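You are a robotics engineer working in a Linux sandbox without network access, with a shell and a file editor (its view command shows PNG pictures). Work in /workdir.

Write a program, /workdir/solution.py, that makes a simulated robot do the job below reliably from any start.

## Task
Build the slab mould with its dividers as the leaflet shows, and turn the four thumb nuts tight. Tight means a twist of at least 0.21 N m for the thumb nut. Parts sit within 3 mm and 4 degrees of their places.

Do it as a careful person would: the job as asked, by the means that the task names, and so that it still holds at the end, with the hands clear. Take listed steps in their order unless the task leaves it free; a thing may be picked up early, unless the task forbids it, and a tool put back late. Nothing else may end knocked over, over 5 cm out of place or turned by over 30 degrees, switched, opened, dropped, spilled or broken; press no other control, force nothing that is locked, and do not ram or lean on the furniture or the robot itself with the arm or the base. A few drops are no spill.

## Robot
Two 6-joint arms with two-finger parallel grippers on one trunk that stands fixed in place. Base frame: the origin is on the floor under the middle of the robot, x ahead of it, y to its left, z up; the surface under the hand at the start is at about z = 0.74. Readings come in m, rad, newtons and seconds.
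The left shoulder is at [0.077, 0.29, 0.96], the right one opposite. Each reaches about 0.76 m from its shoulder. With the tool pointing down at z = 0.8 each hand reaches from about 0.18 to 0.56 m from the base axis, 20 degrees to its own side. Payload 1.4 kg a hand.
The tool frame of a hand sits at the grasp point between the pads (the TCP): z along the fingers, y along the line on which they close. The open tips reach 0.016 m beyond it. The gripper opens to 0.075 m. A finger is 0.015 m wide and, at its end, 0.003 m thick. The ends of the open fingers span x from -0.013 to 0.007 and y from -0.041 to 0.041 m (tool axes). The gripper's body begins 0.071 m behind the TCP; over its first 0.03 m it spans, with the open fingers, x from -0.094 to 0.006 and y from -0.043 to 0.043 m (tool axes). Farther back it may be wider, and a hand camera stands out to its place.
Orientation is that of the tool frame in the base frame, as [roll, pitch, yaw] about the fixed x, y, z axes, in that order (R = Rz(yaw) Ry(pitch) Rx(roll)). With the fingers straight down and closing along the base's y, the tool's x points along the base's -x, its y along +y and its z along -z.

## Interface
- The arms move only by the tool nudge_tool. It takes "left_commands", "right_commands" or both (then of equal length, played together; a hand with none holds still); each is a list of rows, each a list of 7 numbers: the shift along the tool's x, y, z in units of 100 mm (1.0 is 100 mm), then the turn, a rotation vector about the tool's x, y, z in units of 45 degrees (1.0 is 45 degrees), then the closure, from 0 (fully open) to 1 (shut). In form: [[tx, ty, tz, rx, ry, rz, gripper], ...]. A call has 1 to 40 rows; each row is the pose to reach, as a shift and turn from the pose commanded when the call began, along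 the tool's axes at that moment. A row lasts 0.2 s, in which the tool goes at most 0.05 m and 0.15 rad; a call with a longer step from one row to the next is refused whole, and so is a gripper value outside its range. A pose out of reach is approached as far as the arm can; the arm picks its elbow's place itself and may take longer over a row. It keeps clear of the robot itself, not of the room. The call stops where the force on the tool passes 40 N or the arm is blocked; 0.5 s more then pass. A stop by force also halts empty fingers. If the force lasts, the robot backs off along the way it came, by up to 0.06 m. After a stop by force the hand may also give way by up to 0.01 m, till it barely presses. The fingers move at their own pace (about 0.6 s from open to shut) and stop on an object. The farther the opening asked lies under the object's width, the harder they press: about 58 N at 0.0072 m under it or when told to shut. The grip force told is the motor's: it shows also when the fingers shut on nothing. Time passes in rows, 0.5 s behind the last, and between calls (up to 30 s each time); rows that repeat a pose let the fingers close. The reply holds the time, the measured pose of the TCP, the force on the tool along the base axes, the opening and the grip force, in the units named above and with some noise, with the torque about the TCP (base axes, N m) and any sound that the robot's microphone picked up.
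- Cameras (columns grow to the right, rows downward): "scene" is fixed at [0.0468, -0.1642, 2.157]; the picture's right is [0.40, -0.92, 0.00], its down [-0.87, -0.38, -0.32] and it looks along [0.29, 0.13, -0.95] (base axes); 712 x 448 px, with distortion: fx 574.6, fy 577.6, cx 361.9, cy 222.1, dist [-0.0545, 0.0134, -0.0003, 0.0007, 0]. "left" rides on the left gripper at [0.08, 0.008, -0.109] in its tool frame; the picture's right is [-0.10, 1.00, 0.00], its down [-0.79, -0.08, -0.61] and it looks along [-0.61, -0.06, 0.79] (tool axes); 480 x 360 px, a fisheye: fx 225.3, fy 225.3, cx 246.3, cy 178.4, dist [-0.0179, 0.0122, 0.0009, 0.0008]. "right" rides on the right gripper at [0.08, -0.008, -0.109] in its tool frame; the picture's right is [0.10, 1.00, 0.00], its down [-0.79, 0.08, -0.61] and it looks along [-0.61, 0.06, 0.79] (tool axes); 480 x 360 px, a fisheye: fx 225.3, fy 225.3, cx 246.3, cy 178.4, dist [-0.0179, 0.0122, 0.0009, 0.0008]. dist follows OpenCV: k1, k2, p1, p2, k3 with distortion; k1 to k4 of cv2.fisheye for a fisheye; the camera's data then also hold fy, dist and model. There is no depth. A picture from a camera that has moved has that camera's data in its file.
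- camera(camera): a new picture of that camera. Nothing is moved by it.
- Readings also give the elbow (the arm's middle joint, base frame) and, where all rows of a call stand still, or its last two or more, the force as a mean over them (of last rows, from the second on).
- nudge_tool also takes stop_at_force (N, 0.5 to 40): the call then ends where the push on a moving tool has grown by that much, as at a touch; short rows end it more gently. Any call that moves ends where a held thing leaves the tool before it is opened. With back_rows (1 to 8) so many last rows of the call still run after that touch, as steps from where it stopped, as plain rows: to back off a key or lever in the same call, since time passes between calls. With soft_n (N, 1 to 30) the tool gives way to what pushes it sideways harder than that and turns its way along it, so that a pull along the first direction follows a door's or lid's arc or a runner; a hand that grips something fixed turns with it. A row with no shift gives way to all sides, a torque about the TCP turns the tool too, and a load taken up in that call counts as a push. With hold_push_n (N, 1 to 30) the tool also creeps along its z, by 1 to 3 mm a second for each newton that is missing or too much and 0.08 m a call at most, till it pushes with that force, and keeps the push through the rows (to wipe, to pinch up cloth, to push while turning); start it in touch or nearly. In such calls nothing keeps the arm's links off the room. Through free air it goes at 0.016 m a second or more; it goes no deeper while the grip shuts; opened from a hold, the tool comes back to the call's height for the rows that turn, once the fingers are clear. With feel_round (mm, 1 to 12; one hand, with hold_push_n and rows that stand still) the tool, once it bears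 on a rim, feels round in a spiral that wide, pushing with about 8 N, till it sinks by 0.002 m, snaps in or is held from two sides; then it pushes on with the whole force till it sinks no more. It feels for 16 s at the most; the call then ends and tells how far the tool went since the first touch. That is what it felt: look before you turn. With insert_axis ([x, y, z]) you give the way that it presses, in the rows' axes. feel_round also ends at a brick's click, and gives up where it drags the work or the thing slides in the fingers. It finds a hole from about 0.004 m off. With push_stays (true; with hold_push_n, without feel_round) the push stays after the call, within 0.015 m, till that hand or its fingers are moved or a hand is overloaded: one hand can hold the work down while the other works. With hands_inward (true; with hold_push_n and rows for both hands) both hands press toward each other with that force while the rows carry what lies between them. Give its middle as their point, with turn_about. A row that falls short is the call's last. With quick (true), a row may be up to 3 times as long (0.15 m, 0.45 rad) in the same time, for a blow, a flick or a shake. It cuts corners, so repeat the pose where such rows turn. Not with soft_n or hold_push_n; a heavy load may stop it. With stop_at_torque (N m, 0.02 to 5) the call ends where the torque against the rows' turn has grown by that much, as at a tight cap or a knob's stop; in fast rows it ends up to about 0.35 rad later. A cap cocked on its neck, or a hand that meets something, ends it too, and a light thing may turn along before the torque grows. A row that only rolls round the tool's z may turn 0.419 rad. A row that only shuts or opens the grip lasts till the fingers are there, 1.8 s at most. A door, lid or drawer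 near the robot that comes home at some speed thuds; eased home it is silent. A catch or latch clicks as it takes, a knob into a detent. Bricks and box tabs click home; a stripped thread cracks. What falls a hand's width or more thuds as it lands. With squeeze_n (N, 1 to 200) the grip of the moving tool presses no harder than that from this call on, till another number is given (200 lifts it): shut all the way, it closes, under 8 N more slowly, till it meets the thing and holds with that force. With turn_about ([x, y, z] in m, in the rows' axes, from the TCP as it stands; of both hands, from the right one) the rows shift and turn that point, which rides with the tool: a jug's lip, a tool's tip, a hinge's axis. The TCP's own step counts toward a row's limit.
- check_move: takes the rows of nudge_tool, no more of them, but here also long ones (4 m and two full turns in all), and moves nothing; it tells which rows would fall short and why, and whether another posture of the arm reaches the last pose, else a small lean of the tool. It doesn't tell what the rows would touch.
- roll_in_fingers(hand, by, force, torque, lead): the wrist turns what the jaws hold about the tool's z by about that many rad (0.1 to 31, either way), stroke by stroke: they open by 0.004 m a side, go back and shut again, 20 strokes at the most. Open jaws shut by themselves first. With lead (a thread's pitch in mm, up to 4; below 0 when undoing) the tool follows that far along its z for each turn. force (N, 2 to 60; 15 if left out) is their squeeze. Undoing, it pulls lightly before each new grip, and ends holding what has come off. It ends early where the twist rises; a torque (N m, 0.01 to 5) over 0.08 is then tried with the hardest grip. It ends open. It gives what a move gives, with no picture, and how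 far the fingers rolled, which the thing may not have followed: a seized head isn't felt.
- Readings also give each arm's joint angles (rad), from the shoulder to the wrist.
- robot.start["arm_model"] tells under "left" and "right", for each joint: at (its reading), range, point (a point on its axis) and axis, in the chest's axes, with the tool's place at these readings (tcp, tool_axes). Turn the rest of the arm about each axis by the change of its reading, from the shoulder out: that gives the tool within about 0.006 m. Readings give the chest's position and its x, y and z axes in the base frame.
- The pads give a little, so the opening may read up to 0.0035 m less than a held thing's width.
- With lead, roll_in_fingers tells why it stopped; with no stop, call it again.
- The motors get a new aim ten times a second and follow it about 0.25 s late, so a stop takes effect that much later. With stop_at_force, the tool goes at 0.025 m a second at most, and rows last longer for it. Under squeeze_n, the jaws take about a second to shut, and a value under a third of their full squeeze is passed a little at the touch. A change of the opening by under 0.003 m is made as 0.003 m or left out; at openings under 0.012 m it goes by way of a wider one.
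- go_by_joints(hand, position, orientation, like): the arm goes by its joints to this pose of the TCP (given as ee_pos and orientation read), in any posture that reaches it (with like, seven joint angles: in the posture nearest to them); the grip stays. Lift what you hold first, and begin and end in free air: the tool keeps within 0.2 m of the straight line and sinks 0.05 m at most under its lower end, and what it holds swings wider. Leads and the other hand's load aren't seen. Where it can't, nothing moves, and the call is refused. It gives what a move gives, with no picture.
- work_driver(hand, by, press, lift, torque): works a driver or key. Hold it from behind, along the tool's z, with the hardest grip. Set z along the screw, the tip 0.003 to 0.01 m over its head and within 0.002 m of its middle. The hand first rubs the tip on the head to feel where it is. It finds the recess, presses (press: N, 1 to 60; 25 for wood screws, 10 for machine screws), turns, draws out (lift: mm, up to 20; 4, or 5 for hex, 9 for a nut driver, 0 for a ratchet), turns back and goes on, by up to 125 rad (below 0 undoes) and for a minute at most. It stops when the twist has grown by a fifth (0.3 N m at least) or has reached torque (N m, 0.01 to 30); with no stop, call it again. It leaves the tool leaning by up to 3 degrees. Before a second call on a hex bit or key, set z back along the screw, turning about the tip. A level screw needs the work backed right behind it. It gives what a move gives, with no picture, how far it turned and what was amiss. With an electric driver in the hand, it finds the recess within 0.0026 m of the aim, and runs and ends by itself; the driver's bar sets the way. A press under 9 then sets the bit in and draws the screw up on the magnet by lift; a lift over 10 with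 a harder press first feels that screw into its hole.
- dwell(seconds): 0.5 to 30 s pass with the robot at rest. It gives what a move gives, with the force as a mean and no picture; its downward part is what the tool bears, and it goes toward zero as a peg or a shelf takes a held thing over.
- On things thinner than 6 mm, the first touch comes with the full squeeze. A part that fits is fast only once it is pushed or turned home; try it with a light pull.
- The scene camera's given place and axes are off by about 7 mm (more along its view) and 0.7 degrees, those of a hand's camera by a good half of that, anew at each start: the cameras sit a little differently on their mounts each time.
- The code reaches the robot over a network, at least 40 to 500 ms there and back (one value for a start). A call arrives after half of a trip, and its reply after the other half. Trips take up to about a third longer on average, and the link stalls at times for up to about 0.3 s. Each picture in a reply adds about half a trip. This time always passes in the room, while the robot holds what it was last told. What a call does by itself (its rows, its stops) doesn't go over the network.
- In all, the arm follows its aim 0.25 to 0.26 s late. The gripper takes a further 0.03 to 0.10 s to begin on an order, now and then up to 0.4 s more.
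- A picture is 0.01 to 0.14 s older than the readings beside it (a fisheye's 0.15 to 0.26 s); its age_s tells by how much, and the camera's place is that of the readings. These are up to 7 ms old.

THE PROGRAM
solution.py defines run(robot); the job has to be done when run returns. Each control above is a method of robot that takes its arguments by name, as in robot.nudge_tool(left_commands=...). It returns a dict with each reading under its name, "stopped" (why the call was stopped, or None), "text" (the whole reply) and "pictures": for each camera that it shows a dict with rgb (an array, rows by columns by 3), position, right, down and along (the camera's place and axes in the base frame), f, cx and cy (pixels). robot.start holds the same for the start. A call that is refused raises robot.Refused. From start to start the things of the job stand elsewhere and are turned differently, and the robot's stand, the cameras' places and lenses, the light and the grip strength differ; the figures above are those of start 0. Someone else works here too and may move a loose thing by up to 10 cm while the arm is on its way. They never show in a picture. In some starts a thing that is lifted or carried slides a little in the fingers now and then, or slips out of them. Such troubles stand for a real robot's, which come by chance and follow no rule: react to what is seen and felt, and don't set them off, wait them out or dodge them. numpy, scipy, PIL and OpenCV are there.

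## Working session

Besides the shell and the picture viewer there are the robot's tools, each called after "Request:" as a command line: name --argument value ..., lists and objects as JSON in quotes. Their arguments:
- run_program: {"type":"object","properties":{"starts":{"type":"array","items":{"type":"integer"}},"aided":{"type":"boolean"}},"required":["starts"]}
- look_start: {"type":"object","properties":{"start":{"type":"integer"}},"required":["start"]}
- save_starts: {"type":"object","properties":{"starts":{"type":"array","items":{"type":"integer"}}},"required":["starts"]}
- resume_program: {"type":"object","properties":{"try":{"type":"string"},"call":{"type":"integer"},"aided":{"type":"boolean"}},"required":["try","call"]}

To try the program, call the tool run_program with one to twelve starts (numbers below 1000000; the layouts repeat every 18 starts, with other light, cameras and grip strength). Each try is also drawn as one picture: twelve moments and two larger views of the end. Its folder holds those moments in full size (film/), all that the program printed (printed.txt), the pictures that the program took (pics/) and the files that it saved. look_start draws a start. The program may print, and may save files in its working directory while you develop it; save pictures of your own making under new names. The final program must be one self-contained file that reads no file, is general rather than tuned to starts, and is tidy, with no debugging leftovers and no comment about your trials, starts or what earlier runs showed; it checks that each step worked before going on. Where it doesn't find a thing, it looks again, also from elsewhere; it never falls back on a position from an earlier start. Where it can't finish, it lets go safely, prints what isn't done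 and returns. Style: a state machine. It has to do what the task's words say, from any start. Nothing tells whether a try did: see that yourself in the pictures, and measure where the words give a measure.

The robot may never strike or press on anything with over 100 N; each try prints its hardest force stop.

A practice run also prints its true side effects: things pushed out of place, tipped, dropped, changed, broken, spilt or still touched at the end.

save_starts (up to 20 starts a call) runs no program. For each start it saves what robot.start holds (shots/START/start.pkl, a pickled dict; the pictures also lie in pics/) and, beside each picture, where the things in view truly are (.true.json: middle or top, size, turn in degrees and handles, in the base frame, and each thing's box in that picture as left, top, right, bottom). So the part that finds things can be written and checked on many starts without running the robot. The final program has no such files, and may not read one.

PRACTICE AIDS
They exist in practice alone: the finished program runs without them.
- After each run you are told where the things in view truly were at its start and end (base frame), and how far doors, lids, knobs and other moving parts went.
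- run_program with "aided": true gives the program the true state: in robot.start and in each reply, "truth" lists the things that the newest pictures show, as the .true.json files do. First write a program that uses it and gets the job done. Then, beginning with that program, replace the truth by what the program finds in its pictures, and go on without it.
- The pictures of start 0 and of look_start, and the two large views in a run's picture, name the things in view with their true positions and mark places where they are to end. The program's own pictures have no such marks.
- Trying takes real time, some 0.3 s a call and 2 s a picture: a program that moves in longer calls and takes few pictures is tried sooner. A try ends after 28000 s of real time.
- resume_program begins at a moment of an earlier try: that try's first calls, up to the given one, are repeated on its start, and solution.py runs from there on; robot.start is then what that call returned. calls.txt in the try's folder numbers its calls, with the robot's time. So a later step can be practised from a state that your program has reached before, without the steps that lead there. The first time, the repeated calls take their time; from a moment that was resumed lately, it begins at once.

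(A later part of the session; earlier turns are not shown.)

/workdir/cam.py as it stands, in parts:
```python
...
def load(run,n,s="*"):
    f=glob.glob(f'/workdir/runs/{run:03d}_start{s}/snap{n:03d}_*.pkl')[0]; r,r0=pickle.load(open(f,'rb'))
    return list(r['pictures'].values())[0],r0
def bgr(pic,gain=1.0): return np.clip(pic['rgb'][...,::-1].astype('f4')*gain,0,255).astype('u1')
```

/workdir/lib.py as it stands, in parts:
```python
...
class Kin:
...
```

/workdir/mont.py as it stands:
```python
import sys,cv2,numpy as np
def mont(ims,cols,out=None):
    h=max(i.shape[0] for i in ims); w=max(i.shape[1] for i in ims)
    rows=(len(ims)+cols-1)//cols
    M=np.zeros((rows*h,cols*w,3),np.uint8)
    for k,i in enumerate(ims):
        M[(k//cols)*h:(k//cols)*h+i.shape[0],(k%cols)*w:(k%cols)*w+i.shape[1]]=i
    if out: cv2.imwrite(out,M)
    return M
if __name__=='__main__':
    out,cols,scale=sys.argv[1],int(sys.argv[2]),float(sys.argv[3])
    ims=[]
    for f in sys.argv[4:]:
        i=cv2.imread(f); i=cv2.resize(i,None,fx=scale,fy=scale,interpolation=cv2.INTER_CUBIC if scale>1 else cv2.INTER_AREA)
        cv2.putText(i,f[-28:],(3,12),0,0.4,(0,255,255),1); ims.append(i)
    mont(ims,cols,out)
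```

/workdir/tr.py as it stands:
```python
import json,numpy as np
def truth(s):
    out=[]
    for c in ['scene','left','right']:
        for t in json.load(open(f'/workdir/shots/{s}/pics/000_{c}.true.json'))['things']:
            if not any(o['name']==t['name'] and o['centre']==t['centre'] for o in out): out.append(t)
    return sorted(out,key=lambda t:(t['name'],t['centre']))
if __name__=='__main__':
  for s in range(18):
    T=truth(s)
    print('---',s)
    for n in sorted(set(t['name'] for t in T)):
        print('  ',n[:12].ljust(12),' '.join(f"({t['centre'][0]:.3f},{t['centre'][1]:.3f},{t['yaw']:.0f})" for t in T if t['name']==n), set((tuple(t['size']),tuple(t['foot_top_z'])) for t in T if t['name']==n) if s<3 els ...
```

View /workdir/runs/006_start13/film.png

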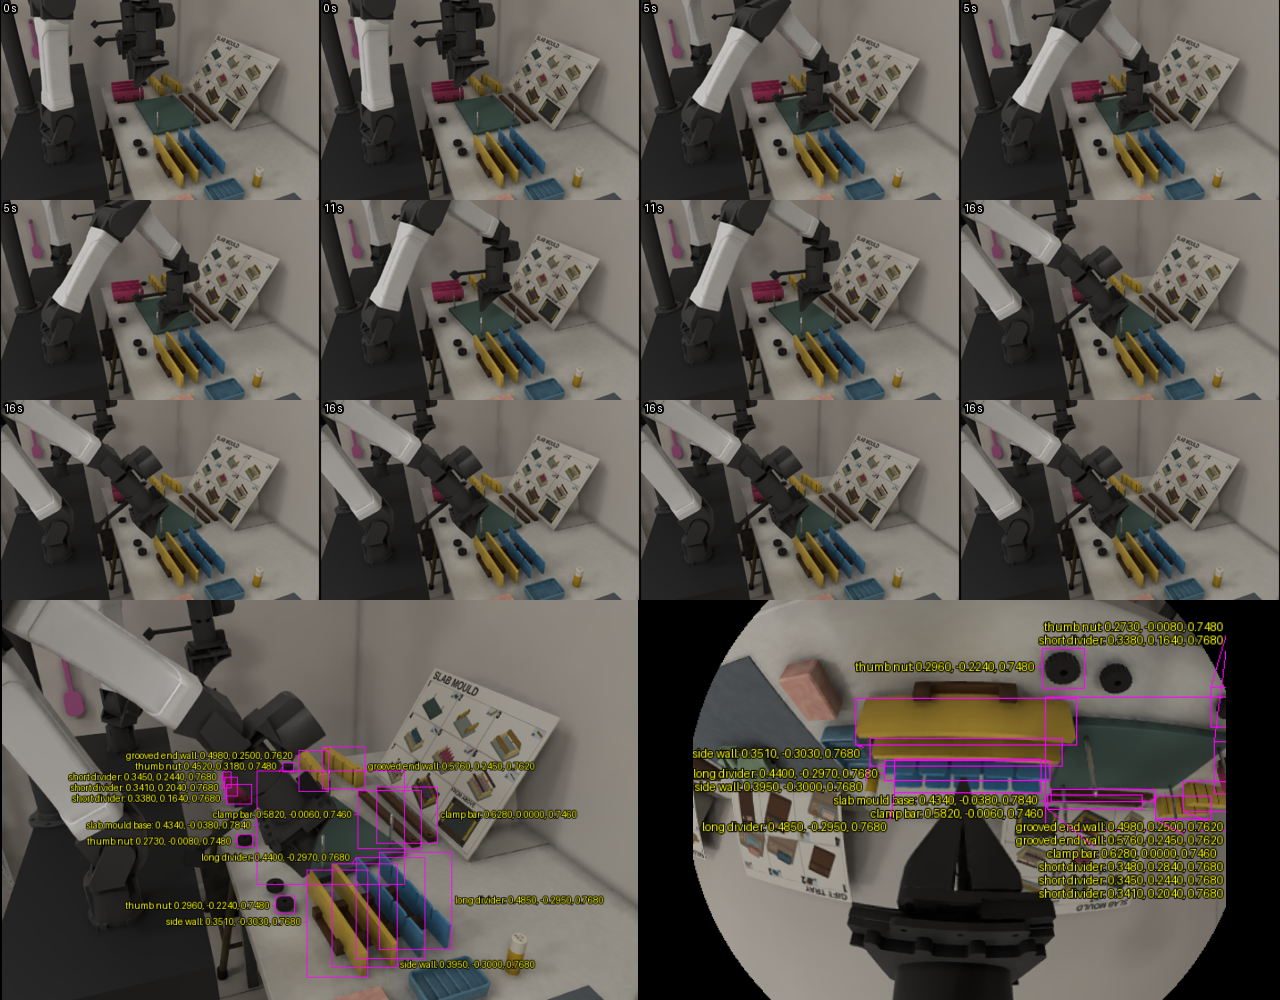

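```bash
cd /workdir; mkdir -p src; cat > src/a_geo.py <<'E'
import itertools

import cv2
import numpy as np
from scipy.spatial.transform import Rotation

MM = 1e-3
DEG = np.pi / 180
TABLE = 0.74
X, Y, Z = np.eye(3)


# ---------------------------------------------------------------- rigid motions

def rot(vector):
    return cv2.Rodrigues(np.asarray(vector, float))[0]


def rotvec(R):
    return Rotation.from_matrix(R).as_rotvec()


def frame(p=(0, 0, 0), R=None):
    T = np.eye(4)
    T[:3, 3] = p
    if R is not None:
        T[:3, :3] = R
    return T


def planar(x, y, z, yaw):
    return frame((x, y, z), rot(Z * yaw))


def inv(T):
    return frame(-T[:3, :3].T @ T[:3, 3], T[:3, :3].T)


def apply(T, points):
    return np.asarray(points) @ T[:3, :3].T + T[:3, 3]


def twist(T):
    return np.concatenate([T[:3, 3], rotvec(T[:3, :3])])


def untwist(v):
    return frame(v[:3], rot(v[3:]))


def shifted(T, shift):
    return frame(shift) @ T


def turned(T, vector, about):
    R = rot(vector)
    return frame(about - R @ about, R) @ T


def between(A, B, u):
    return A @ untwist(twist(inv(A) @ B) * u)


def yaw_of(T):
    return np.arctan2(T[1, 0], T[0, 0])


def tilt_of(T):
    return np.arccos(np.clip(T[2, 2], -1, 1))


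def wrap(angle, period=2 * np.pi):
    return (angle + period / 2) % period - period / 2


def unit(v):
    v = np.asarray(v, float)
    return v / np.maximum(np.linalg.norm(v, axis=-1, keepdims=True), 1e-12)


def norm(v):
    return np.linalg.norm(v, axis=-1)
E
cat > src/b_shapes.py <<'E'
# ---------------------------------------------------------------- the kit (sizes in mm)

class Shape:
    """Points along a part's edges with the normals of the faces that meet there, and boxes that fill it."""

    def __init__(self, name, colour, size):
        self.name, self.colour, self.size = name, colour, np.array(size) * MM
        self.points, self.tangent, self.face_a, self.face_b = (np.zeros((0, 3)) for _ in range(4))
        self.boxes = np.zeros((0, 2, 3))

    def edge(self, p, q, a, b, step=3.0):
        p, q = np.array(p, float), np.array(q, float)
        n = max(1, int(norm(q - p) / step))
        self.points = np.vstack([self.points, (p + np.outer((np.arange(n) + 0.5) / n, q - p)) * MM])
        self.tangent = np.vstack([self.tangent, np.tile(unit(q - p), (n, 1))])
        self.face_a = np.vstack([self.face_a, np.tile(unit(a), (n, 1))])
        self.face_b = np.vstack([self.face_b, np.tile(unit(b), (n, 1))])

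    def prism(self, outline, u, v, w, low, high, round_side=False):
        """The outline runs anticlockwise in the axes u, v; it is drawn out along w."""
        corners = [a * u + b * v for a, b in outline]
        sides = list(zip(corners, corners[1:] + corners[:1]))
        out = [unit(((q - p) @ v) * u - ((q - p) @ u) * v) for p, q in sides]
        for i, (p, q) in enumerate(sides):
            self.edge(p + low * w, q + low * w, out[i], -w)
            self.edge(p + high * w, q + high * w, out[i], w)
            if out[i - 1] @ (q - p) < 0:
                self.edge(p + low * w, p + high * w, out[i - 1], out[i], 4.0 if round_side else 3.0)

    def box(self, x0, x1, y0, y1, z0, z1):
        self.boxes = np.vstack([self.boxes, [np.sort([[x0, y0, z0], [x1, y1, z1]], axis=0) * MM]])

    def block(self, x0, x1, y0, y1, z0, z1):
        self.prism([(x0, y0), (x1, y0), (x1, y1), (x0, y1)], X, Y, Z, z0, z1)
        self.box(x0, x1, y0, y1, z0, z1)
E
cat > src/c_vision.py <<'E'
# ---------------------------------------------------------------- pictures

def ramp(value, low, high):
    return np.clip((value - low) / (high - low), 0, 1)


class Picture:
    """One picture: its lens, its white-balanced pixels and how much each pixel looks like each part."""

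    def __init__(self, data, white=None):
        self.f = np.array([data["f"], data["fy"]])
        self.centre = np.array([data["cx"], data["cy"]])
        self.dist = np.array(data["dist"], float)
        self.fisheye = data["model"] == "fisheye"
        axes = np.stack([data["right"], data["down"], data["along"]], 1)
        self.given = frame(data["position"], Rotation.from_matrix(axes).as_matrix())
        rgb = data["rgb"].astype(np.float32) + 1
        self.size = np.array(rgb.shape[1::-1])
        self.white = self.find_white(rgb, white)
        self.rgb = cv2.GaussianBlur(rgb, (0, 0), 0.5) / self.white
        self.maps = {}

    @staticmethod
    def find_white(rgb, known):
        pixels = cv2.GaussianBlur(rgb, (0, 0), 1.5)[::3, ::3].reshape(-1, 3)
        level = pixels.mean(1)
        cast = np.log(pixels / (1 if known is None else known))
        grey = (np.abs(cast - cast[:, 1:2]).max(1) < (0.45 if known is None else 0.12)) & (level > 15)
        grey &= level >= np.percentile(level[grey], 70 if known is None else 85)
        white = np.median(pixels[grey], 0)
        return white if known is None else (known * white.mean() / known.mean()).astype(np.float32)

    def looks(self, colour):
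        """For each pixel, from 0 to 1, whether it has this colour."""
        if not self.maps:
            r, g, b = cv2.split(cv2.GaussianBlur(self.rgb, (0, 0), 0.7))
            total = r + g + b + 0.02
            red, warm, level = (r - g) / total, (r + g - 2 * b) / total, total / 3
            self.maps = {
                "green": ramp(-red, 0.045, 0.085) * ramp(warm - 1.1 * red, -0.08, -0.02),
                "yellow": ramp(warm, 0.16, 0.34) * ramp(0.27 * warm - red, 0.0, 0.04),
                "blue": ramp(-warm, 0.12, 0.26) * ramp(1.4 * red - warm, -0.02, 0.05),
                "pink": ramp(red, 0.09, 0.2) * ramp(red - 1.1 * warm, -0.02, 0.06),
                "brown": (ramp(red, 0.035, 0.075) * ramp(warm - red, 0.0, 0.06) * ramp(red - 0.2 * warm, 0.0, 0.03)
                          * ramp(-level, -0.7, -0.55)),
                "black": ramp(-level, -0.55, -0.38) * ramp(-np.hypot(1.6 * red, 0.6 * warm), -0.15, -0.08)}
        return self.maps[colour]

    def project(self, points):
        x, y, z = np.moveaxis(points, -1, 0)
        k = self.dist
        if self.fisheye:
            r = np.maximum(np.hypot(x, y), 1e-12)
            angle = np.arctan2(r, z)
            t = np.minimum(angle, 1.5) ** 2
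            scale = angle * (1 + t * (k[0] + t * (k[1] + t * (k[2] + t * k[3])))) / r
            flat = np.stack([x * scale, y * scale], -1)
        else:
            x, y = x / np.maximum(z, 1e-3), y / np.maximum(z, 1e-3)
            t = x * x + y * y
            scale = 1 + t * (k[0] + t * (k[1] + t * k[4]))
            flat = np.stack([x * scale + 2 * k[2] * x * y + k[3] * (t + 2 * x * x),
                             y * scale + 2 * k[3] * x * y + k[2] * (t + 2 * y * y)], -1)
        return flat * self.f + self.centre

    def rays(self, pixels):
        pixels = np.asarray(pixels, float)
        flat = (pixels - self.centre) / self.f
        for _ in range(6):
            if self.fisheye:
                angle = np.maximum(norm(flat), 1e-9)[..., None]
                ray = np.concatenate([flat * np.sin(angle) / angle, np.cos(angle)], -1)
            else:
                ray = unit(np.concatenate([flat, np.ones_like(flat[..., :1])], -1))
            flat = flat + (pixels - self.project(ray)) / self.f
        return ray

    def inside(self, pixels, border=3):
        ok = np.all((pixels > border) & (pixels < self.size - 1 - border), -1)
        return ok & (norm(pixels - self.centre) < LENS_CIRCLE - border) if self.fisheye else ok


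def sample(image, pixels):
    pixels = np.asarray(pixels, np.float32)
    if pixels.ndim == 2:
        return sample(image, pixels[:, None])[:, 0]
    if not len(pixels):
        return np.zeros(pixels.shape[:2] + image.shape[2:], np.float32)
    return cv2.remap(image, pixels[..., 0], pixels[..., 1], cv2.INTER_LINEAR, borderMode=cv2.BORDER_REPLICATE)


# ---------------------------------------------------------------- fitting models to pictures

class Node:
    """A frame in a tree of frames, with a shape if it can be seen."""

    def __init__(self, T, parent=None, shape=None):
        self.T, self.parent, self.shape = T, parent, shape

    def world(self):
        return self.T if self.parent is None else self.parent.world() @ self.T

    def chain(self):
        return [self] + (self.parent.chain() if self.parent else [])

    def attach(self, parent):
        T = self.world()
        self.parent, self.T = parent, T if parent is None else inv(parent.world()) @ T


class View:
    """A picture, the frame of its camera and the pixels that the gripper hides."""

    def __init__(self, picture, camera, hidden=None):
        self.picture, self.camera = picture, camera
        self.hidden = np.zeros(picture.rgb.shape[:2], np.float32) if hidden is None else hidden

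    def pixels(self, points):
        return self.picture.project(apply(inv(self.camera.world()), points))

    def clear(self, pixels):
        return self.picture.inside(pixels) & (sample(self.hidden, pixels) < 0.5)

    def on_plane(self, pixels, height):
        T = self.camera.world()
        rays = self.picture.rays(pixels) @ T[:3, :3].T
        return T[:3, 3] + rays * ((height - T[2, 3]) / np.minimum(rays[..., 2:], -1e-6))


def first_hit(eye, points, bodies):
    """Along the lines from the eye to the points: the share of the way at which a body is met, and which."""
    share, which = np.full(len(points), np.inf), np.full(len(points), -1)
    rays = points - eye
    along = unit(rays)
    for i, body in enumerate(bodies):
        boxes = body.shape.boxes
        if not len(boxes):
            continue
        T = body.world()
        low, high = boxes[:, 0].min(0), boxes[:, 1].max(0)
        to_middle = apply(T, (low + high) / 2) - eye
        near = np.flatnonzero(to_middle @ to_middle - (along @ to_middle) ** 2 < norm(high - low) ** 2 / 4)
        local = rays[near] @ T[:3, :3]
        slope = (1 / np.where(np.abs(local) < 1e-9, 1e-9, local))[:, None]
        rel = boxes - apply(inv(T), eye)
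        a, b = rel[:, 0] * slope, rel[:, 1] * slope
        enter, leave = np.minimum(a, b).max(-1), np.maximum(a, b).min(-1)
        enter = np.where((enter < leave) & (enter > 0), enter, np.inf).min(1)
        closer = enter < share[near]
        share[near[closer]], which[near[closer]] = enter[closer], i
    return share, which


def visible_edges(view, body, bodies, creases=True):
    """The body's edge points in sight: place in the body, pixel, outward normal, and whether its colour ends there."""
    shape = body.shape
    camera = view.camera.world()
    T = inv(camera) @ body.world()
    points = apply(T, shape.points)
    sight = unit(points)
    normal_a, normal_b = shape.face_a @ T[:3, :3].T, shape.face_b @ T[:3, :3].T
    a, b = -np.sum(normal_a * sight, 1), -np.sum(normal_b * sight, 1)
    outline = (a > 0) != (b > 0)
    crease = (a > 0.1) & (b > 0.1) & (np.sum(normal_a * normal_b, 1) < 0.8) & creases
    pixels = view.picture.project(points)
    keep = np.flatnonzero((outline | crease) & (points[:, 2] > 0.01) & view.clear(pixels))
    points, pixels, outline, sight = points[keep], pixels[keep], outline[keep], sight[keep]
    tangent = shape.tangent[keep] @ T[:3, :3].T
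    side = unit(np.cross(tangent, sight))
    side *= np.sign(np.sum(side * (normal_a + normal_b)[keep], 1))[:, None]
    run = view.picture.project(points + tangent * MM) - pixels
    normal = unit(run[:, ::-1] * [1, -1])
    normal *= np.sign(np.sum(normal * (view.picture.project(points + side * MM) - pixels), 1))[:, None]
    distance = norm(points)
    step = side * (2 * distance / view.picture.f[0])[:, None]
    share, which = first_hit(camera[:3, 3], apply(camera, np.vstack([points, points + step])), bodies)
    n = len(points)
    slack = np.where(outline, 1.0, 1.5) * 2 * MM / distance
    seen = (share[:n] > 1 - slack) & (norm(run) > 0.12) & ~(outline & (share[n:] < 1 - 2 * slack))
    colours = np.array([other.shape.colour for other in bodies] + [""])
    border = outline & (colours[which[n:]] != shape.colour)
    seen &= border | creases
    return shape.points[keep][seen], pixels[seen], normal[seen], border[seen]


def find_edges(view, colour, pixels, normal, border, reach):
    """How far along each normal the picture shows the edge, in pixels, and how clearly (0 to 1)."""
    step = 0.5 if reach <= 6 else 1.0
    pad = int(2.5 / step)
    offsets = np.arange(-int(reach / step) - pad, int(reach / step) + pad + 1) * step
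    line = pixels[:, None] + offsets[:, None] * normal[:, None]
    across = normal[:, None, ::-1] * [1.2, -1.2]
    rgb = sum(sample(view.picture.rgb, line + k * across) for k in (-1, 0, 1)) / 3
    match = sum(sample(view.picture.looks(colour), line + k * across) for k in (-1, 0, 1)) / 3
    clear = view.picture.inside(line, 1) & (sample(view.hidden, line) < 0.5)

    def at(values, shift):
        k = pad + int(round(shift / step))
        return values[:, k:k + len(offsets) - 2 * pad]

    slope = norm(at(rgb, 1) - at(rgb, -1))
    contrast = slope / (norm(at(rgb, 0)) + 0.25)
    inner, outer = np.maximum(at(match, -2), at(match, -1)), np.minimum(at(match, 2), at(match, 1))
    gate = np.where(border[:, None], inner * (1 - 0.9 * outer), inner * at(match, 2))
    peak = np.zeros_like(slope, bool)
    peak[:, 1:-1] = (slope[:, 1:-1] >= slope[:, :-2]) & (slope[:, 1:-1] > slope[:, 2:])
    quality = peak * gate * ramp(contrast, 0.035, 0.12) * at(clear, -2) * at(clear, 2)
    offsets = offsets[pad:-pad]
    best = np.argmax(quality * (1 + np.minimum(contrast, 0.5)) * np.exp(-(offsets / reach) ** 2), 1)
    rows, k = np.arange(len(best)), np.clip(best, 1, len(offsets) - 2)
    left, mid, right = slope[rows, k - 1], slope[rows, k], slope[rows, k + 1]
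    fine = np.clip(0.5 * (right - left) / np.maximum(2 * mid - left - right, 1e-6), -0.5, 0.5)
    return offsets[k] + fine * step, quality[rows, best] * np.where(border, 1.0, 0.5)


def spread(shift, turn):
    """A prior's weights from its standard deviations in mm and degrees, along and about the frame's own axes."""
    return np.diag(1 / np.concatenate([np.broadcast_to(shift, 3) * MM, np.broadcast_to(turn, 3) * DEG]))


class Fit:
    """Moves the free frames until the edges of the watched bodies lie on the edges in the pictures."""

    def __init__(self, views, watched, bodies, free, reaches=(10, 6, 4, 2.5, 2.5)):
        self.free = {node: (i, node.T.copy(), weights) for i, (node, weights) in enumerate(free.items())}
        self.found, self.expected, self.marks = {}, {}, []
        for reach in reaches:
            self.marks = [self.measure(view, body, bodies, reach) for view in views for body in watched]
            for scale in (reach / 2, reach / 4, reach / 6):
                self.solve(max(scale, 0.5))
        for body in watched:
            mine = [mark for mark in self.marks if mark[1] is body]
            self.expected[body] = sum(int(mark[6].sum()) for mark in mine)
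            self.found[body] = sum(int(np.sum(mark[6] & (mark[5] > 0.3) & (np.abs(self.errors(mark)) < 1.0)))
                                   for mark in mine)

    @staticmethod
    def measure(view, body, bodies, reach):
        points, pixels, normal, border = visible_edges(view, body, bodies, creases=reach <= 4)
        offset, quality = find_edges(view, body.shape.colour, pixels, normal, border, reach)
        return view, body, points, pixels + offset[:, None] * normal, normal, quality, border

    @staticmethod
    def errors(mark):
        view, body, points, target, normal = mark[:5]
        return np.sum((target - view.pixels(apply(body.world(), points))) * normal, 1)

    def solve(self, scale):
        size = 6 * len(self.free)
        if not size:
            return
        H, g = np.zeros((size, size)), np.zeros(size)
        for node, (i, prior, weights) in self.free.items():
            H[6 * i:6 * i + 6, 6 * i:6 * i + 6] = weights.T @ weights
            g[6 * i:6 * i + 6] = -weights.T @ weights @ twist(inv(prior) @ node.T)
        for view, body, points, target, normal, quality, _ in self.marks:
            moved = [(node, 1) for node in body.chain() if node not in view.camera.chain() and node in self.free]
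            moved += [(node, -1) for node in view.camera.chain() if node not in body.chain() and node in self.free]
            if not moved or not len(points):
                continue
            world = apply(body.world(), points)
            pixels = view.pixels(world + np.vstack([np.zeros(3), np.eye(3) * 1e-5])[:, None])
            error = np.sum((target - pixels[0]) * normal, 1)
            gradient = np.sum((pixels[1:] - pixels[0]) * normal, -1).T / 1e-5
            J, columns = [], []
            for node, sign in moved:
                T = node.world()
                local = sign * gradient @ T[:3, :3]
                J += [local, np.cross(apply(inv(T), world), local)]
                columns += range(6 * self.free[node][0], 6 * self.free[node][0] + 6)
            J = np.hstack(J)
            weighted = J * (quality / (1 + (error / scale) ** 2) ** 2 / max(scale, 1.0) ** 2)[:, None]
            H[np.ix_(columns, columns)] += weighted.T @ J
            g[columns] += weighted.T @ error
        self.covariance = np.linalg.inv(H)
        for node, change in zip(self.free, (self.covariance @ g).reshape(-1, 6)):
            node.T = node.T @ untwist(change)

    def support(self, body):
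        """The share of the body's outline in sight that the pictures confirm."""
        return self.found[body] / max(self.expected[body], 8)

    def doubt(self, node):
        """Standard deviations of the frame's fitted place and turn."""
        i = self.free[node][0]
        return np.sqrt(np.diag(self.covariance)[6 * i:6 * i + 6])
E
cat > src/b_kit.py <<'E'
LENS_CIRCLE = 246
K = dict(plate=12.0, stud_x=115.0, stud_y=74.5, wall_hole=4.0, wide_x=74.0, wide=9.5, narrow_x=24.0, narrow=5.5,
         groove=6.0, slot_x1=20.0, slot_x2=60.0, slot=5.5, slot_depth=23.0, chamfer=2.5, wall_t=23.0, height=45.0,
         base_l=262.0, base_w=190.0, wall_l=176.0, long_l=205.0, short_l=139.0, side_t=8.0, thin=4.0,
         bar_l=248.0, bar_w=18.0, bar_h=12.0, nut_r=14.0, nut_h=16.0, sslot_x=24.0, sslot=5.5, sslot_depth=23.0,
         hole_x=74.5, hole_r=3.5, bar_hole=115.0, bar_r=4.0)


def circle(radius, x=0.0, y=0.0, n=20):
    return [(x + radius * np.cos(a), y + radius * np.sin(a)) for a in np.arange(n) * 2 * np.pi / n]


def make_kit(K):
    k = type("K", (), K)
    base = Shape("base", "green", (k.base_l, k.base_w, k.plate))
    base.block(-k.base_l / 2, k.base_l / 2, -k.base_w / 2, k.base_w / 2, 0, k.plate)
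    for sx, sy in itertools.product((-1, 1), repeat=2):
        base.box(sx * k.stud_x - 3, sx * k.stud_x + 3, sy * k.stud_y - 3, sy * k.stud_y + 3, k.plate, 89)
    wall = Shape("end wall", "yellow", (k.wall_l, k.wall_t, k.height))
    h, t = k.wall_l / 2, k.wall_t / 2
    outline = [(-h, -t), (h, -t), (h, t)]
    last = h
    for x, w in ((k.wide_x, k.wide), (k.narrow_x, k.narrow), (-k.narrow_x, k.narrow), (-k.wide_x, k.wide)):
        outline += [(x + w / 2, t), (x + w / 2, t - k.groove), (x - w / 2, t - k.groove), (x - w / 2, t)]
        wall.box(last, x + w / 2, t - k.groove, t, 0, k.height)
        last = x - w / 2
    wall.box(last, -h, t - k.groove, t, 0, k.height)
    wall.box(-h, h, -t, t - k.groove, 0, k.height)
    wall.prism(outline + [(-h, t)], X, Y, Z, 0, k.height)
    side = Shape("side wall", "yellow", (k.long_l, k.side_t, k.height))
    side.block(-k.long_l / 2, k.long_l / 2, -k.side_t / 2, k.side_t / 2, 0, k.height)

    def comb(name, colour, length, slots, width, depth, up):
        s = Shape(name, colour, (length, k.thin, k.height))
        h, c, H, t = length / 2, k.chamfer, k.height, k.thin / 2
        outline = [(-h, 0), (h, 0), (h, H)]
        last = h
        flip = (lambda z: z) if up else (lambda z: H - z)
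        for x in slots:
            a, b = x + width / 2, x - width / 2
            outline += [(a + c, H), (a, H - c), (a, H - depth), (b, H - depth), (b, H - c), (b - c, H)]
            s.box(last, a, -t, t, flip(H - depth), flip(H))
            last = b
        s.box(last, -h, -t, t, flip(H - depth), flip(H))
        s.box(-h, h, -t, t, flip(0), flip(H - depth))
        outline = [(x, flip(z)) for x, z in outline + [(-h, H)]]
        s.prism(outline if up else outline[::-1], X, Z, Y, -t, t)
        return s
    long = comb("long divider", "blue", k.long_l, (k.slot_x2, k.slot_x1, -k.slot_x1, -k.slot_x2), k.slot, k.slot_depth, True)
    short = comb("short divider", "pink", k.short_l, (k.sslot_x, -k.sslot_x), k.sslot, k.sslot_depth, False)
    bar = Shape("clamp bar", "brown", (k.bar_l, k.bar_w, k.bar_h))
    bar.block(-k.bar_l / 2, k.bar_l / 2, -k.bar_w / 2, k.bar_w / 2, 0, k.bar_h)
    nut = Shape("thumb nut", "black", (2 * k.nut_r, 2 * k.nut_r, k.nut_h))
    nut.prism(circle(k.nut_r, n=28), X, Y, Z, 0, k.nut_h, True)
    for a, b in ((12.5, 5), (5, 12.5), (9.5, 9.5)):
        nut.box(-a, a, -b, b, 0, k.nut_h)
    return {s.name: s for s in (base, wall, side, long, short, bar, nut)}


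KIT = make_kit(K)
E
cat > dev.py <<'E'
import glob,pickle,json,sys,os
for _f in sorted(glob.glob('/workdir/src/*.py'),key=lambda f:f.replace('b_kit','b_t')):
    exec(compile(open(_f).read(),_f,'exec'),globals())
from mont import mont
def loadsnap(run,n,s='*'):
    f=glob.glob(f'/workdir/runs/{run:03d}_start{s}/snap{n:03d}_*.pkl')[0]; r,r0=pickle.load(open(f,'rb'))
    h=list(r['pictures'])[0]; return h,r['pictures'][h],r0
def draw(view,fit=None,bodies=None,scale=2,gamma=0.7):
    im=(np.clip(view.picture.rgb/1.3,0,1)**gamma*255)[...,::-1].astype('u1').copy()
    im[view.hidden>0.5]=(im[view.hidden>0.5]*np.array([1.3,0.9,0.8])).clip(0,255).astype('u1')
    im=cv2.resize(im,None,fx=scale,fy=scale,interpolation=cv2.INTER_CUBIC)
    def dot(p,c): cv2.circle(im,tuple(np.round(((p+0.5)*scale-0.5)*8).astype(int).tolist()),6,c,-1,cv2.LINE_AA,3)
    if fit is not None:
        for m in fit.marks:
            if m[0] is not view or not len(m[2]): continue
            px=view.pixels(apply(m[1].world(),m[2])); e=Fit.errors(m)
            for p,q,ee,b in zip(px,m[5],e,m[6]):
                dot(p,((0,255,0) if b else (255,255,0)) if q>0.15 and abs(ee)<1 else ((0,0,255) if b else (255,0,255)))
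    elif bodies:
        for b in bodies:
            for p in visible_edges(view,b,bodies)[1]: dot(p,(0,0,255))
    return im
E
cat > t2.py <<'E'
from dev import *
from tr import truth
NM={'slab mould base':'base','grooved end wall':'end wall'}
def world(s):
    B=[]
    for t in truth(s):
        n=NM.get(t['name'],t['name']); B.append(Node(planar(*t['centre'][:2],t['foot_top_z'][0],t['yaw']*DEG),None,KIT[n]))
    return B
def readT(r,h): return frame(r[h+'_ee_pos'],Rotation.from_euler('xyz',r[h+'_orientation']).as_matrix())
def crude_mask(P,mount,w):
    m=np.zeros((360,480),np.uint8); C=inv(mount)
    for s in(-1,1):
        pts=np.array([(8,0,10),(8,4,10),(-12,0,10),(8,25,-60),(8,25,-78),(8,0,-78),(-55,0,-60)],float)*MM; pts[:,1]=s*(pts[:,1]+w/2)
        cv2.fillConvexPoly(m,cv2.convexHull(P.project(apply(C,pts)).astype('i4')),1)
    m[268:,90:400]=1
    return cv2.dilate(m,np.ones((13,13),'u1')).astype('f4')
if __name__=='__main__':
  import time
  out={}
  for s in (3,13):
    B=world(s); ims=[]; base=[b for b in B if b.shape.name=='base'][0]; data=[]
    for n in range(2,len(glob.glob(f'runs/005_start{s}/snap*'))-4):
        h,d,r=loadsnap(5,n,s); t0=time.time(); P=Picture(d); T=readT(r,h)
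        tool=Node(T.copy()); cam=Node(inv(T)@P.given,tool); v=View(P,cam,crude_mask(P,cam.T,r[h+'_gripper_width']))
        Fit([v],[base],B,{tool:spread(10,4)},(30,20,12,8))
        f=Fit([v],[b for b in B if b.shape.name!='thumb nut'],B,{tool:spread(10,4)})
        e=twist(tool.T@inv(T)); e[:3]=tool.T[:3,3]-T[:3,3]
        if n%4==0: print(s,n,h,(e[:3]/MM).round(1),(e[3:]/DEG).round(2),round(f.support(base),2),f.expected[base],round(time.time()-t0,2))
        if n in (5,12,26,29,40,45): ims.append(draw(v,f))
        data.append((n,h,tool.T.copy()))
    out[s]=data
    mont(ims[:4],2,f'v/a{s}.png')
  pickle.dump(out,open('cal0.pkl','wb'))
E
python3 t2.py
```

```text
3 4 left [  6.2   3.5 -10.5] [ 2.81 -0.65 -2.32] 0.8 240 0.22
3 8 left [ 0.6 14.6 -2.9] [ 2.    0.53 -2.22] 0.54 168 0.17
3 12 left [  3.3   7.6 -16.6] [ 2.69 -1.35 -1.84] 0.89 180 0.18
3 16 left [ 5.9 -0.3 -4.5] [ 2.15  0.79 -2.54] 0.37 70 0.16
3 20 left [ 6.  -1.4 -5.4] [ 1.91  1.54 -2.28] 0.44 90 0.15
3 24 left [ 8.8  1.5 -6.5] [ 3.    0.16 -2.07] 0.63 249 0.17
3 28 left [ 8.9 11.1 -6.5] [ 2.14  1.81 -2.69] 0.15 105 0.15
3 32 left [ 7.2  1.9 -4. ] [ 2.69  0.77 -2.4 ] 0.64 47 0.14
3 36 right [-0.9  4.7 -5.8] [ 0.22 -1.55  0.44] 0.87 262 0.19
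3 40 right [-1.2  2.6 -7.8] [-0.07 -1.22  0.82] 0.58 252 0.19
3 44 right [-2.3  3.6 -4.5] [-0.43 -1.47  0.62] 0.9 239 0.15
3 48 right [ 1.8  2.8 -6. ] [ 0.26 -0.88  0.56] 0.84 229 0.16
3 52 right [-0.4  6.1 -4.4] [-0.33 -1.18  0.19] 0.74 233 0.16
3 56 right [ 2.2  2.1 -7.2] [ 0.05 -0.86  0.45] 0.77 200 0.15
13 4 left [-5.4 -7.3 -2.2] [-2.49 -3.12  0.88] 0.13 70 0.18
13 8 left [-11.8 -14.9  -6.8] [-3.23 -1.24  0.77] 0.54 212 0.19
13 12 left [-14.5  -7.4   4.9] [-2.56 -1.95  0.88] 0.8 298 0.17
13 16 left [  2.6 -11.7  -7.1] [-2.69 -1.46  0.86] 0.63 212 0.22
13 20 left [-10.   -7.4  -5. ] [-3.27 -2.06  0.75] 0.84 242 0.18
13 24 left [-7.7 -9.7 -1.8] [-2.71 -2.29  1.07] 0.39 256 0.2
13 28 left [-3.5 -5.9 -0.7] [-3.34 -2.42 -0.22] 0.16 106 0.18
13 32 left [-3.  -3.6 -3.2] [-2.69 -3.02  0.56] 0.11 110 0.17
13 36 left [-10.    6.8   4.7] [-2.79 -1.28  0.5 ] 0.7 83 0.16
13 40 right [-2.4  0.2  2.8] [-1.88  0.88 -2.42] 0.78 241 0.25
13 44 right [ -5.9 -12.1   0. ] [-1.85  0.97 -2.7 ] 0.89 291 0.21
13 48 right [ -1.7 -14.3   1.8] [-2.29 -0.07 -2.25] 0.91 263 0.17
13 52 right [-0.1  5.5  1.4] [-1.27  0.72 -2.34] 0.69 167 0.15
13 56 right [-6.6  0.5  5.4] [ 0.62  0.05 -1.26] 0.52 186 0.15
13 60 right [ -4.6 -11.6   3.4] [-2.08  0.24 -2.55] 0.84 215 0.15
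```

View /workdir/v/a3.png

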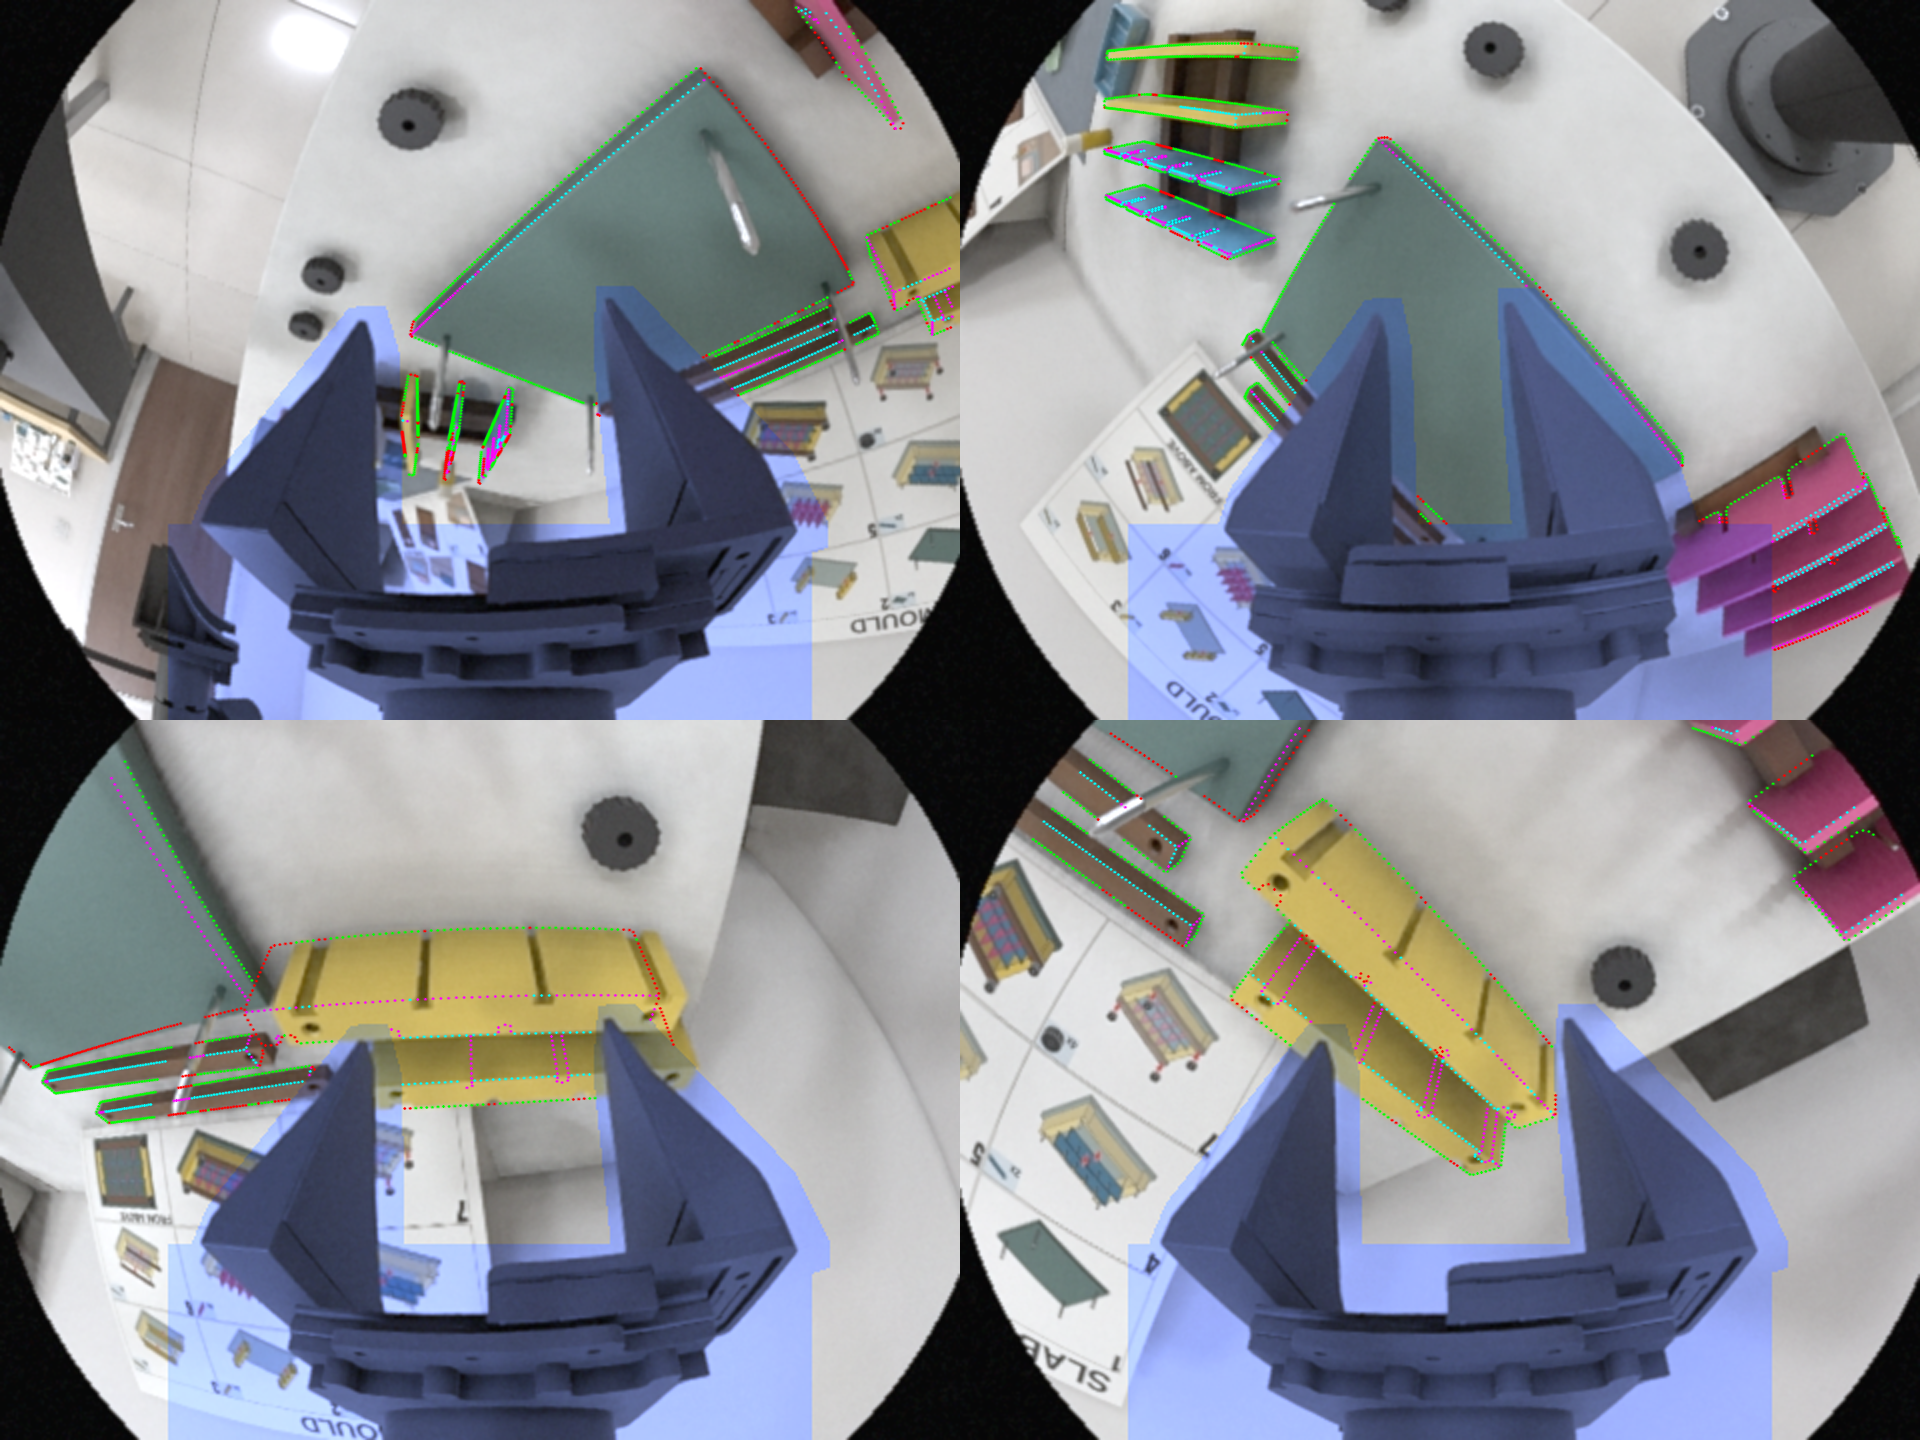

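```bash
cd /workdir; cat > t3.py <<'E'
from t2 import *
from lib import Kin
from scipy.optimize import least_squares
np.set_printoptions(linewidth=200,suppress=True)
def joints(k,q):
    """axes and points of joints in world, tool frame"""
    T=np.eye(4); P=[];A=[]
    for i in k.idx:
        P.append(apply(T,k.P[i])); A.append(T[:3,:3]@k.A[i]); T=T@turned(np.eye(4),k.A[i]*(q[i]-k.at[i]),k.P[i])
    return np.array(P),np.array(A),T@frame(k.tcp,k.Rm)
def grav(P,A,T):
    ms=[(1.5,P[2],2),(0.9,P[3],3),(0.4,apply(T,[-0.044,0,-0.1665]),4),(0.9,apply(T,[-0.035,0,-0.09]),6)]
    return np.array([sum(m*np.cross(c-P[j],[0,0,-9.81])@A[j] for m,c,n in ms if j<n) for j in range(6)])
def design(k,r,h,sg):
    q=np.array(r[h+'_joint angles']); P,A,T=joints(k,q); T=readT(r,h); g=grav(P,A,T)
    J=np.vstack([np.cross(A,T[:3,3]-P).T,A.T]); R=T[:3,:3]
    E=np.zeros((6,6)); E[:3,:3]=R; E[3:,3:]=R
    return dict(off=J,sag=J*g,tool=E,back=J*sg,base=np.block([[np.eye(3),np.cross(np.eye(3),T[:3,3]-P[0]).T],[np.zeros((3,3)),np.eye(3)]]),scale=J*(q[k.idx]-np.array([0,0.8,1.2,1,1.57,0])),gs=J*np.tanh(g/0.1)),T
PRI=dict(off=np.ones(6)*3*DEG,sag=np.array([1e-6,.3,.3,1,1,1])*DEG,tool=np.r_[[4*MM]*3,[1*DEG]*3],back=np.ones(6)*0.5*DEG,base=np.r_[[3*MM]*3,[0.5*DEG]*3],scale=np.ones(6)*0.02,gs=np.ones(6)*0.5*DEG)
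SG=np.r_[[1*MM]*3,[0.3*DEG]*3]
def calib(rows,keys):
    M=np.array([np.hstack([d[k] for k in keys]) for d,T,Tt in rows]); pri=np.concatenate([PRI[k] for k in keys])
    y=np.array([np.r_[Tt[:3,3]-T[:3,3],rotvec(Tt[:3,:3]@T[:3,:3].T)] for d,T,Tt in rows]); w=np.ones(len(rows))
    for it in range(15):
        A=(M/SG[:,None]*w[:,None,None]).reshape(-1,len(pri)); b=(y/SG*w[:,None]).ravel()
        x=np.linalg.solve(A.T@A+np.diag(pri**-2.),A.T@b); e=y-M@x; w=1/np.sqrt(1+(norm(e/SG)/3)**2)
    return x,e,M@x
if __name__=='__main__':
  out=pickle.load(open('cal0.pkl','rb')); res={}
  for s in (3,13):
    st=pickle.load(open(f'shots/{s}/start.pkl','rb')); B=world(s); views=[]
    for b in B:
        if b.shape.name=='end wall' and s==3 and b.T[0,3]<0.62: b.T=b.T@planar(0,0,0,np.pi)
    for h in ('left','right'):
        k=Kin(st,h); rows=[]; last=None; vs=[]
        for n,hh,Tt in out[s]:
            if hh!=h: continue
            _,d,r=loadsnap(5,n,s); q=np.array(r[h+'_joint angles'])[k.idx]
            sg=np.zeros(6) if last is None or (h=='left' and len(rows)>=24) else np.sign(q-last); last=q
            D_,T=design(k,r,h,sg); rows.append([D_,T,Tt]); P=Picture(d); tool=Node(Tt); cam=Node(inv(T)@P.given,tool)
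            vs.append(View(P,cam,crude_mask(P,cam.T,r[h+'_gripper_width'])))
        for it in range(2):
            x,e,pred=calib(rows,['off','sag','tool'])
            for row,v,p in zip(rows,vs,pred):
                tool=v.camera.parent; tool.T=frame(row[1][:3,3]+p[:3],rot(p[3:])@row[1][:3,:3])
                Fit([v],[b for b in B if b.shape.name!='thumb nut'],B,{tool:spread(10,4)}); row[2]=tool.T.copy()
        views.append((h,rows,vs))
    allv=[v for _,_,vs in views for v in vs]; W=[b for b in B if b.shape.name!='thumb nut']
    free={v.camera.parent:spread(10,4) for v in allv}; free.update({b:spread((.5,.5,.05),(.1,.1,.5)) for b in W})
    f=Fit(allv,W,B,free,(4,2.5,2.5)); print([round(f.support(b),2) for b in W])
    for h,rows,vs in views:
        for row,v in zip(rows,vs): row[2]=v.camera.parent.T
        for keys in (['off','tool'],['off','sag','tool'],['off','sag','tool','back'],['off','sag','tool','back','base'],['off','sag','tool','back','scale'],['off','sag','tool','back','gs']):
            x,e,_=calib(rows,keys); print(s,h,keys,(np.median(np.abs(e),0)*1.48/np.r_[[MM]*3,[DEG]*3]).round(2))
        x,e,_=calib(rows,['off','sag','tool','back','scale'])
        print((x/DEG).reshape(-1,6).round(2)[[0,1,3,4]],(x[12:15]/MM).round(1),(x[15:18]/DEG).round(2))
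    res[s]=(B,views)
  pickle.dump(res,open('cal1.pkl','wb'))
E
time python3 t3.py
```

```text
[0.96, 0.88, 0.92, 0.87, 0.77, 0.81, 0.83, 0.84, 0.82, 0.79, 0.88, 0.81, 0.76]
3 left ['off', 'tool'] [1.66 1.59 1.1  0.3  0.19 0.14]
3 left ['off', 'sag', 'tool'] [1.39 1.57 1.02 0.3  0.23 0.16]
3 left ['off', 'sag', 'tool', 'back'] [1.45 1.52 1.   0.27 0.25 0.16]
3 left ['off', 'sag', 'tool', 'back', 'base'] [0.49 0.78 0.46 0.13 0.09 0.14]
3 left ['off', 'sag', 'tool', 'back', 'scale'] [1.09 1.23 1.04 0.26 0.23 0.19]
3 left ['off', 'sag', 'tool', 'back', 'gs'] [1.5  1.65 1.02 0.26 0.26 0.13]
[[ 0.73 -0.37 -1.74  1.64  1.48 -2.43]
 [ 0.    0.15  0.01  0.25  0.47  0.  ]
 [-0.02  0.01 -0.02 -0.05 -0.04 -0.02]
 [-0.84 -1.48  0.28  0.29 -0.47 -0.22]] [-3.6  2.1  4.3] [ 0.08 -0.19  0.14]
3 right ['off', 'tool'] [1.37 1.43 1.81 0.14 0.32 0.14]
3 right ['off', 'sag', 'tool'] [0.72 1.34 0.8  0.21 0.19 0.15]
3 right ['off', 'sag', 'tool', 'back'] [0.83 1.31 0.66 0.19 0.2  0.14]
3 right ['off', 'sag', 'tool', 'back', 'base'] [0.73 1.29 0.61 0.15 0.14 0.16]
3 right ['off', 'sag', 'tool', 'back', 'scale'] [0.97 1.13 0.65 0.21 0.18 0.12]
3 right ['off', 'sag', 'tool', 'back', 'gs'] [0.87 1.35 0.66 0.19 0.21 0.13]
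[[ 0.51 -0.93  1.75 -1.8   0.23 -0.28]
 [ 0.    0.02 -0.01  0.26  0.44 -0.02]
 [ 0.02 -0.04 -0.04  0.02 -0.01 -0.11]
 [-0.19  0.33 -0.19  0.01  0.06  0.05]] [-0.9 -0.7  5.5] [ 0.08 -0.09 -0.  ]
[0.96, 0.8, 0.83, 0.82, 0.72, 0.82, 0.75, 0.81, 0.82, 0.79, 0.87, 0.86, 0.74]
13 left ['off', 'tool'] [2.83 2.21 3.23 0.26 0.29 0.23]
13 left ['off', 'sag', 'tool'] [1.21 2.31 2.18 0.36 0.42 0.21]
13 left ['off', 'sag', 'tool', 'back'] [1.17 2.11 2.11 0.36 0.38 0.27]
13 left ['off', 'sag', 'tool', 'back', 'base'] [0.44 0.63 0.63 0.16 0.12 0.14]
13 left ['off', 'sag', 'tool', 'back', 'scale'] [1.   1.2  1.88 0.33 0.39 0.4 ]
13 left ['off', 'sag', 'tool', 'back', 'gs'] [1.22 2.06 2.1  0.37 0.4  0.25]
[[-0.43 -3.87  4.26 -4.8  -1.22  0.98]
 [ 0.    0.12  0.07 -0.41 -0.04 -0.1 ]
 [-0.    0.03 -0.08 -0.07  0.01  0.04]
 [ 0.98 -0.31 -0.53 -0.55 -0.61 -0.14]] [-4.9 -6.3  0.7] [ 0.01 -0.38  0.2 ]
13 right ['off', 'tool'] [0.8  1.86 0.55 0.13 0.16 0.19]
13 right ['off', 'sag', 'tool'] [0.71 1.9  0.57 0.18 0.16 0.19]
13 right ['off', 'sag', 'tool', 'back'] [0.68 1.24 0.55 0.12 0.18 0.19]
13 right ['off', 'sag', 'tool', 'back', 'base'] [0.7  0.81 0.59 0.15 0.14 0.17]
13 right ['off', 'sag', 'tool', 'back', 'scale'] [0.63 1.09 0.55 0.11 0.16 0.23]
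13 right ['off', 'sag', 'tool', 'back', 'gs'] [0.68 1.28 0.57 0.13 0.17 0.19]
[[ 0.47  0.39 -1.78  1.17  1.83  2.39]
 [ 0.    0.05  0.11  0.07  0.35  0.07]
 [-0.14 -0.03 -0.03  0.05 -0.03 -0.11]
 [-0.37 -0.21  0.41  0.05 -0.23  0.01]] [ 8.1  1.8 -4.7] [-0.01  0.41  0.12]
real	0m50.787s
user	0m50.525s
sys	0m2.290s
```

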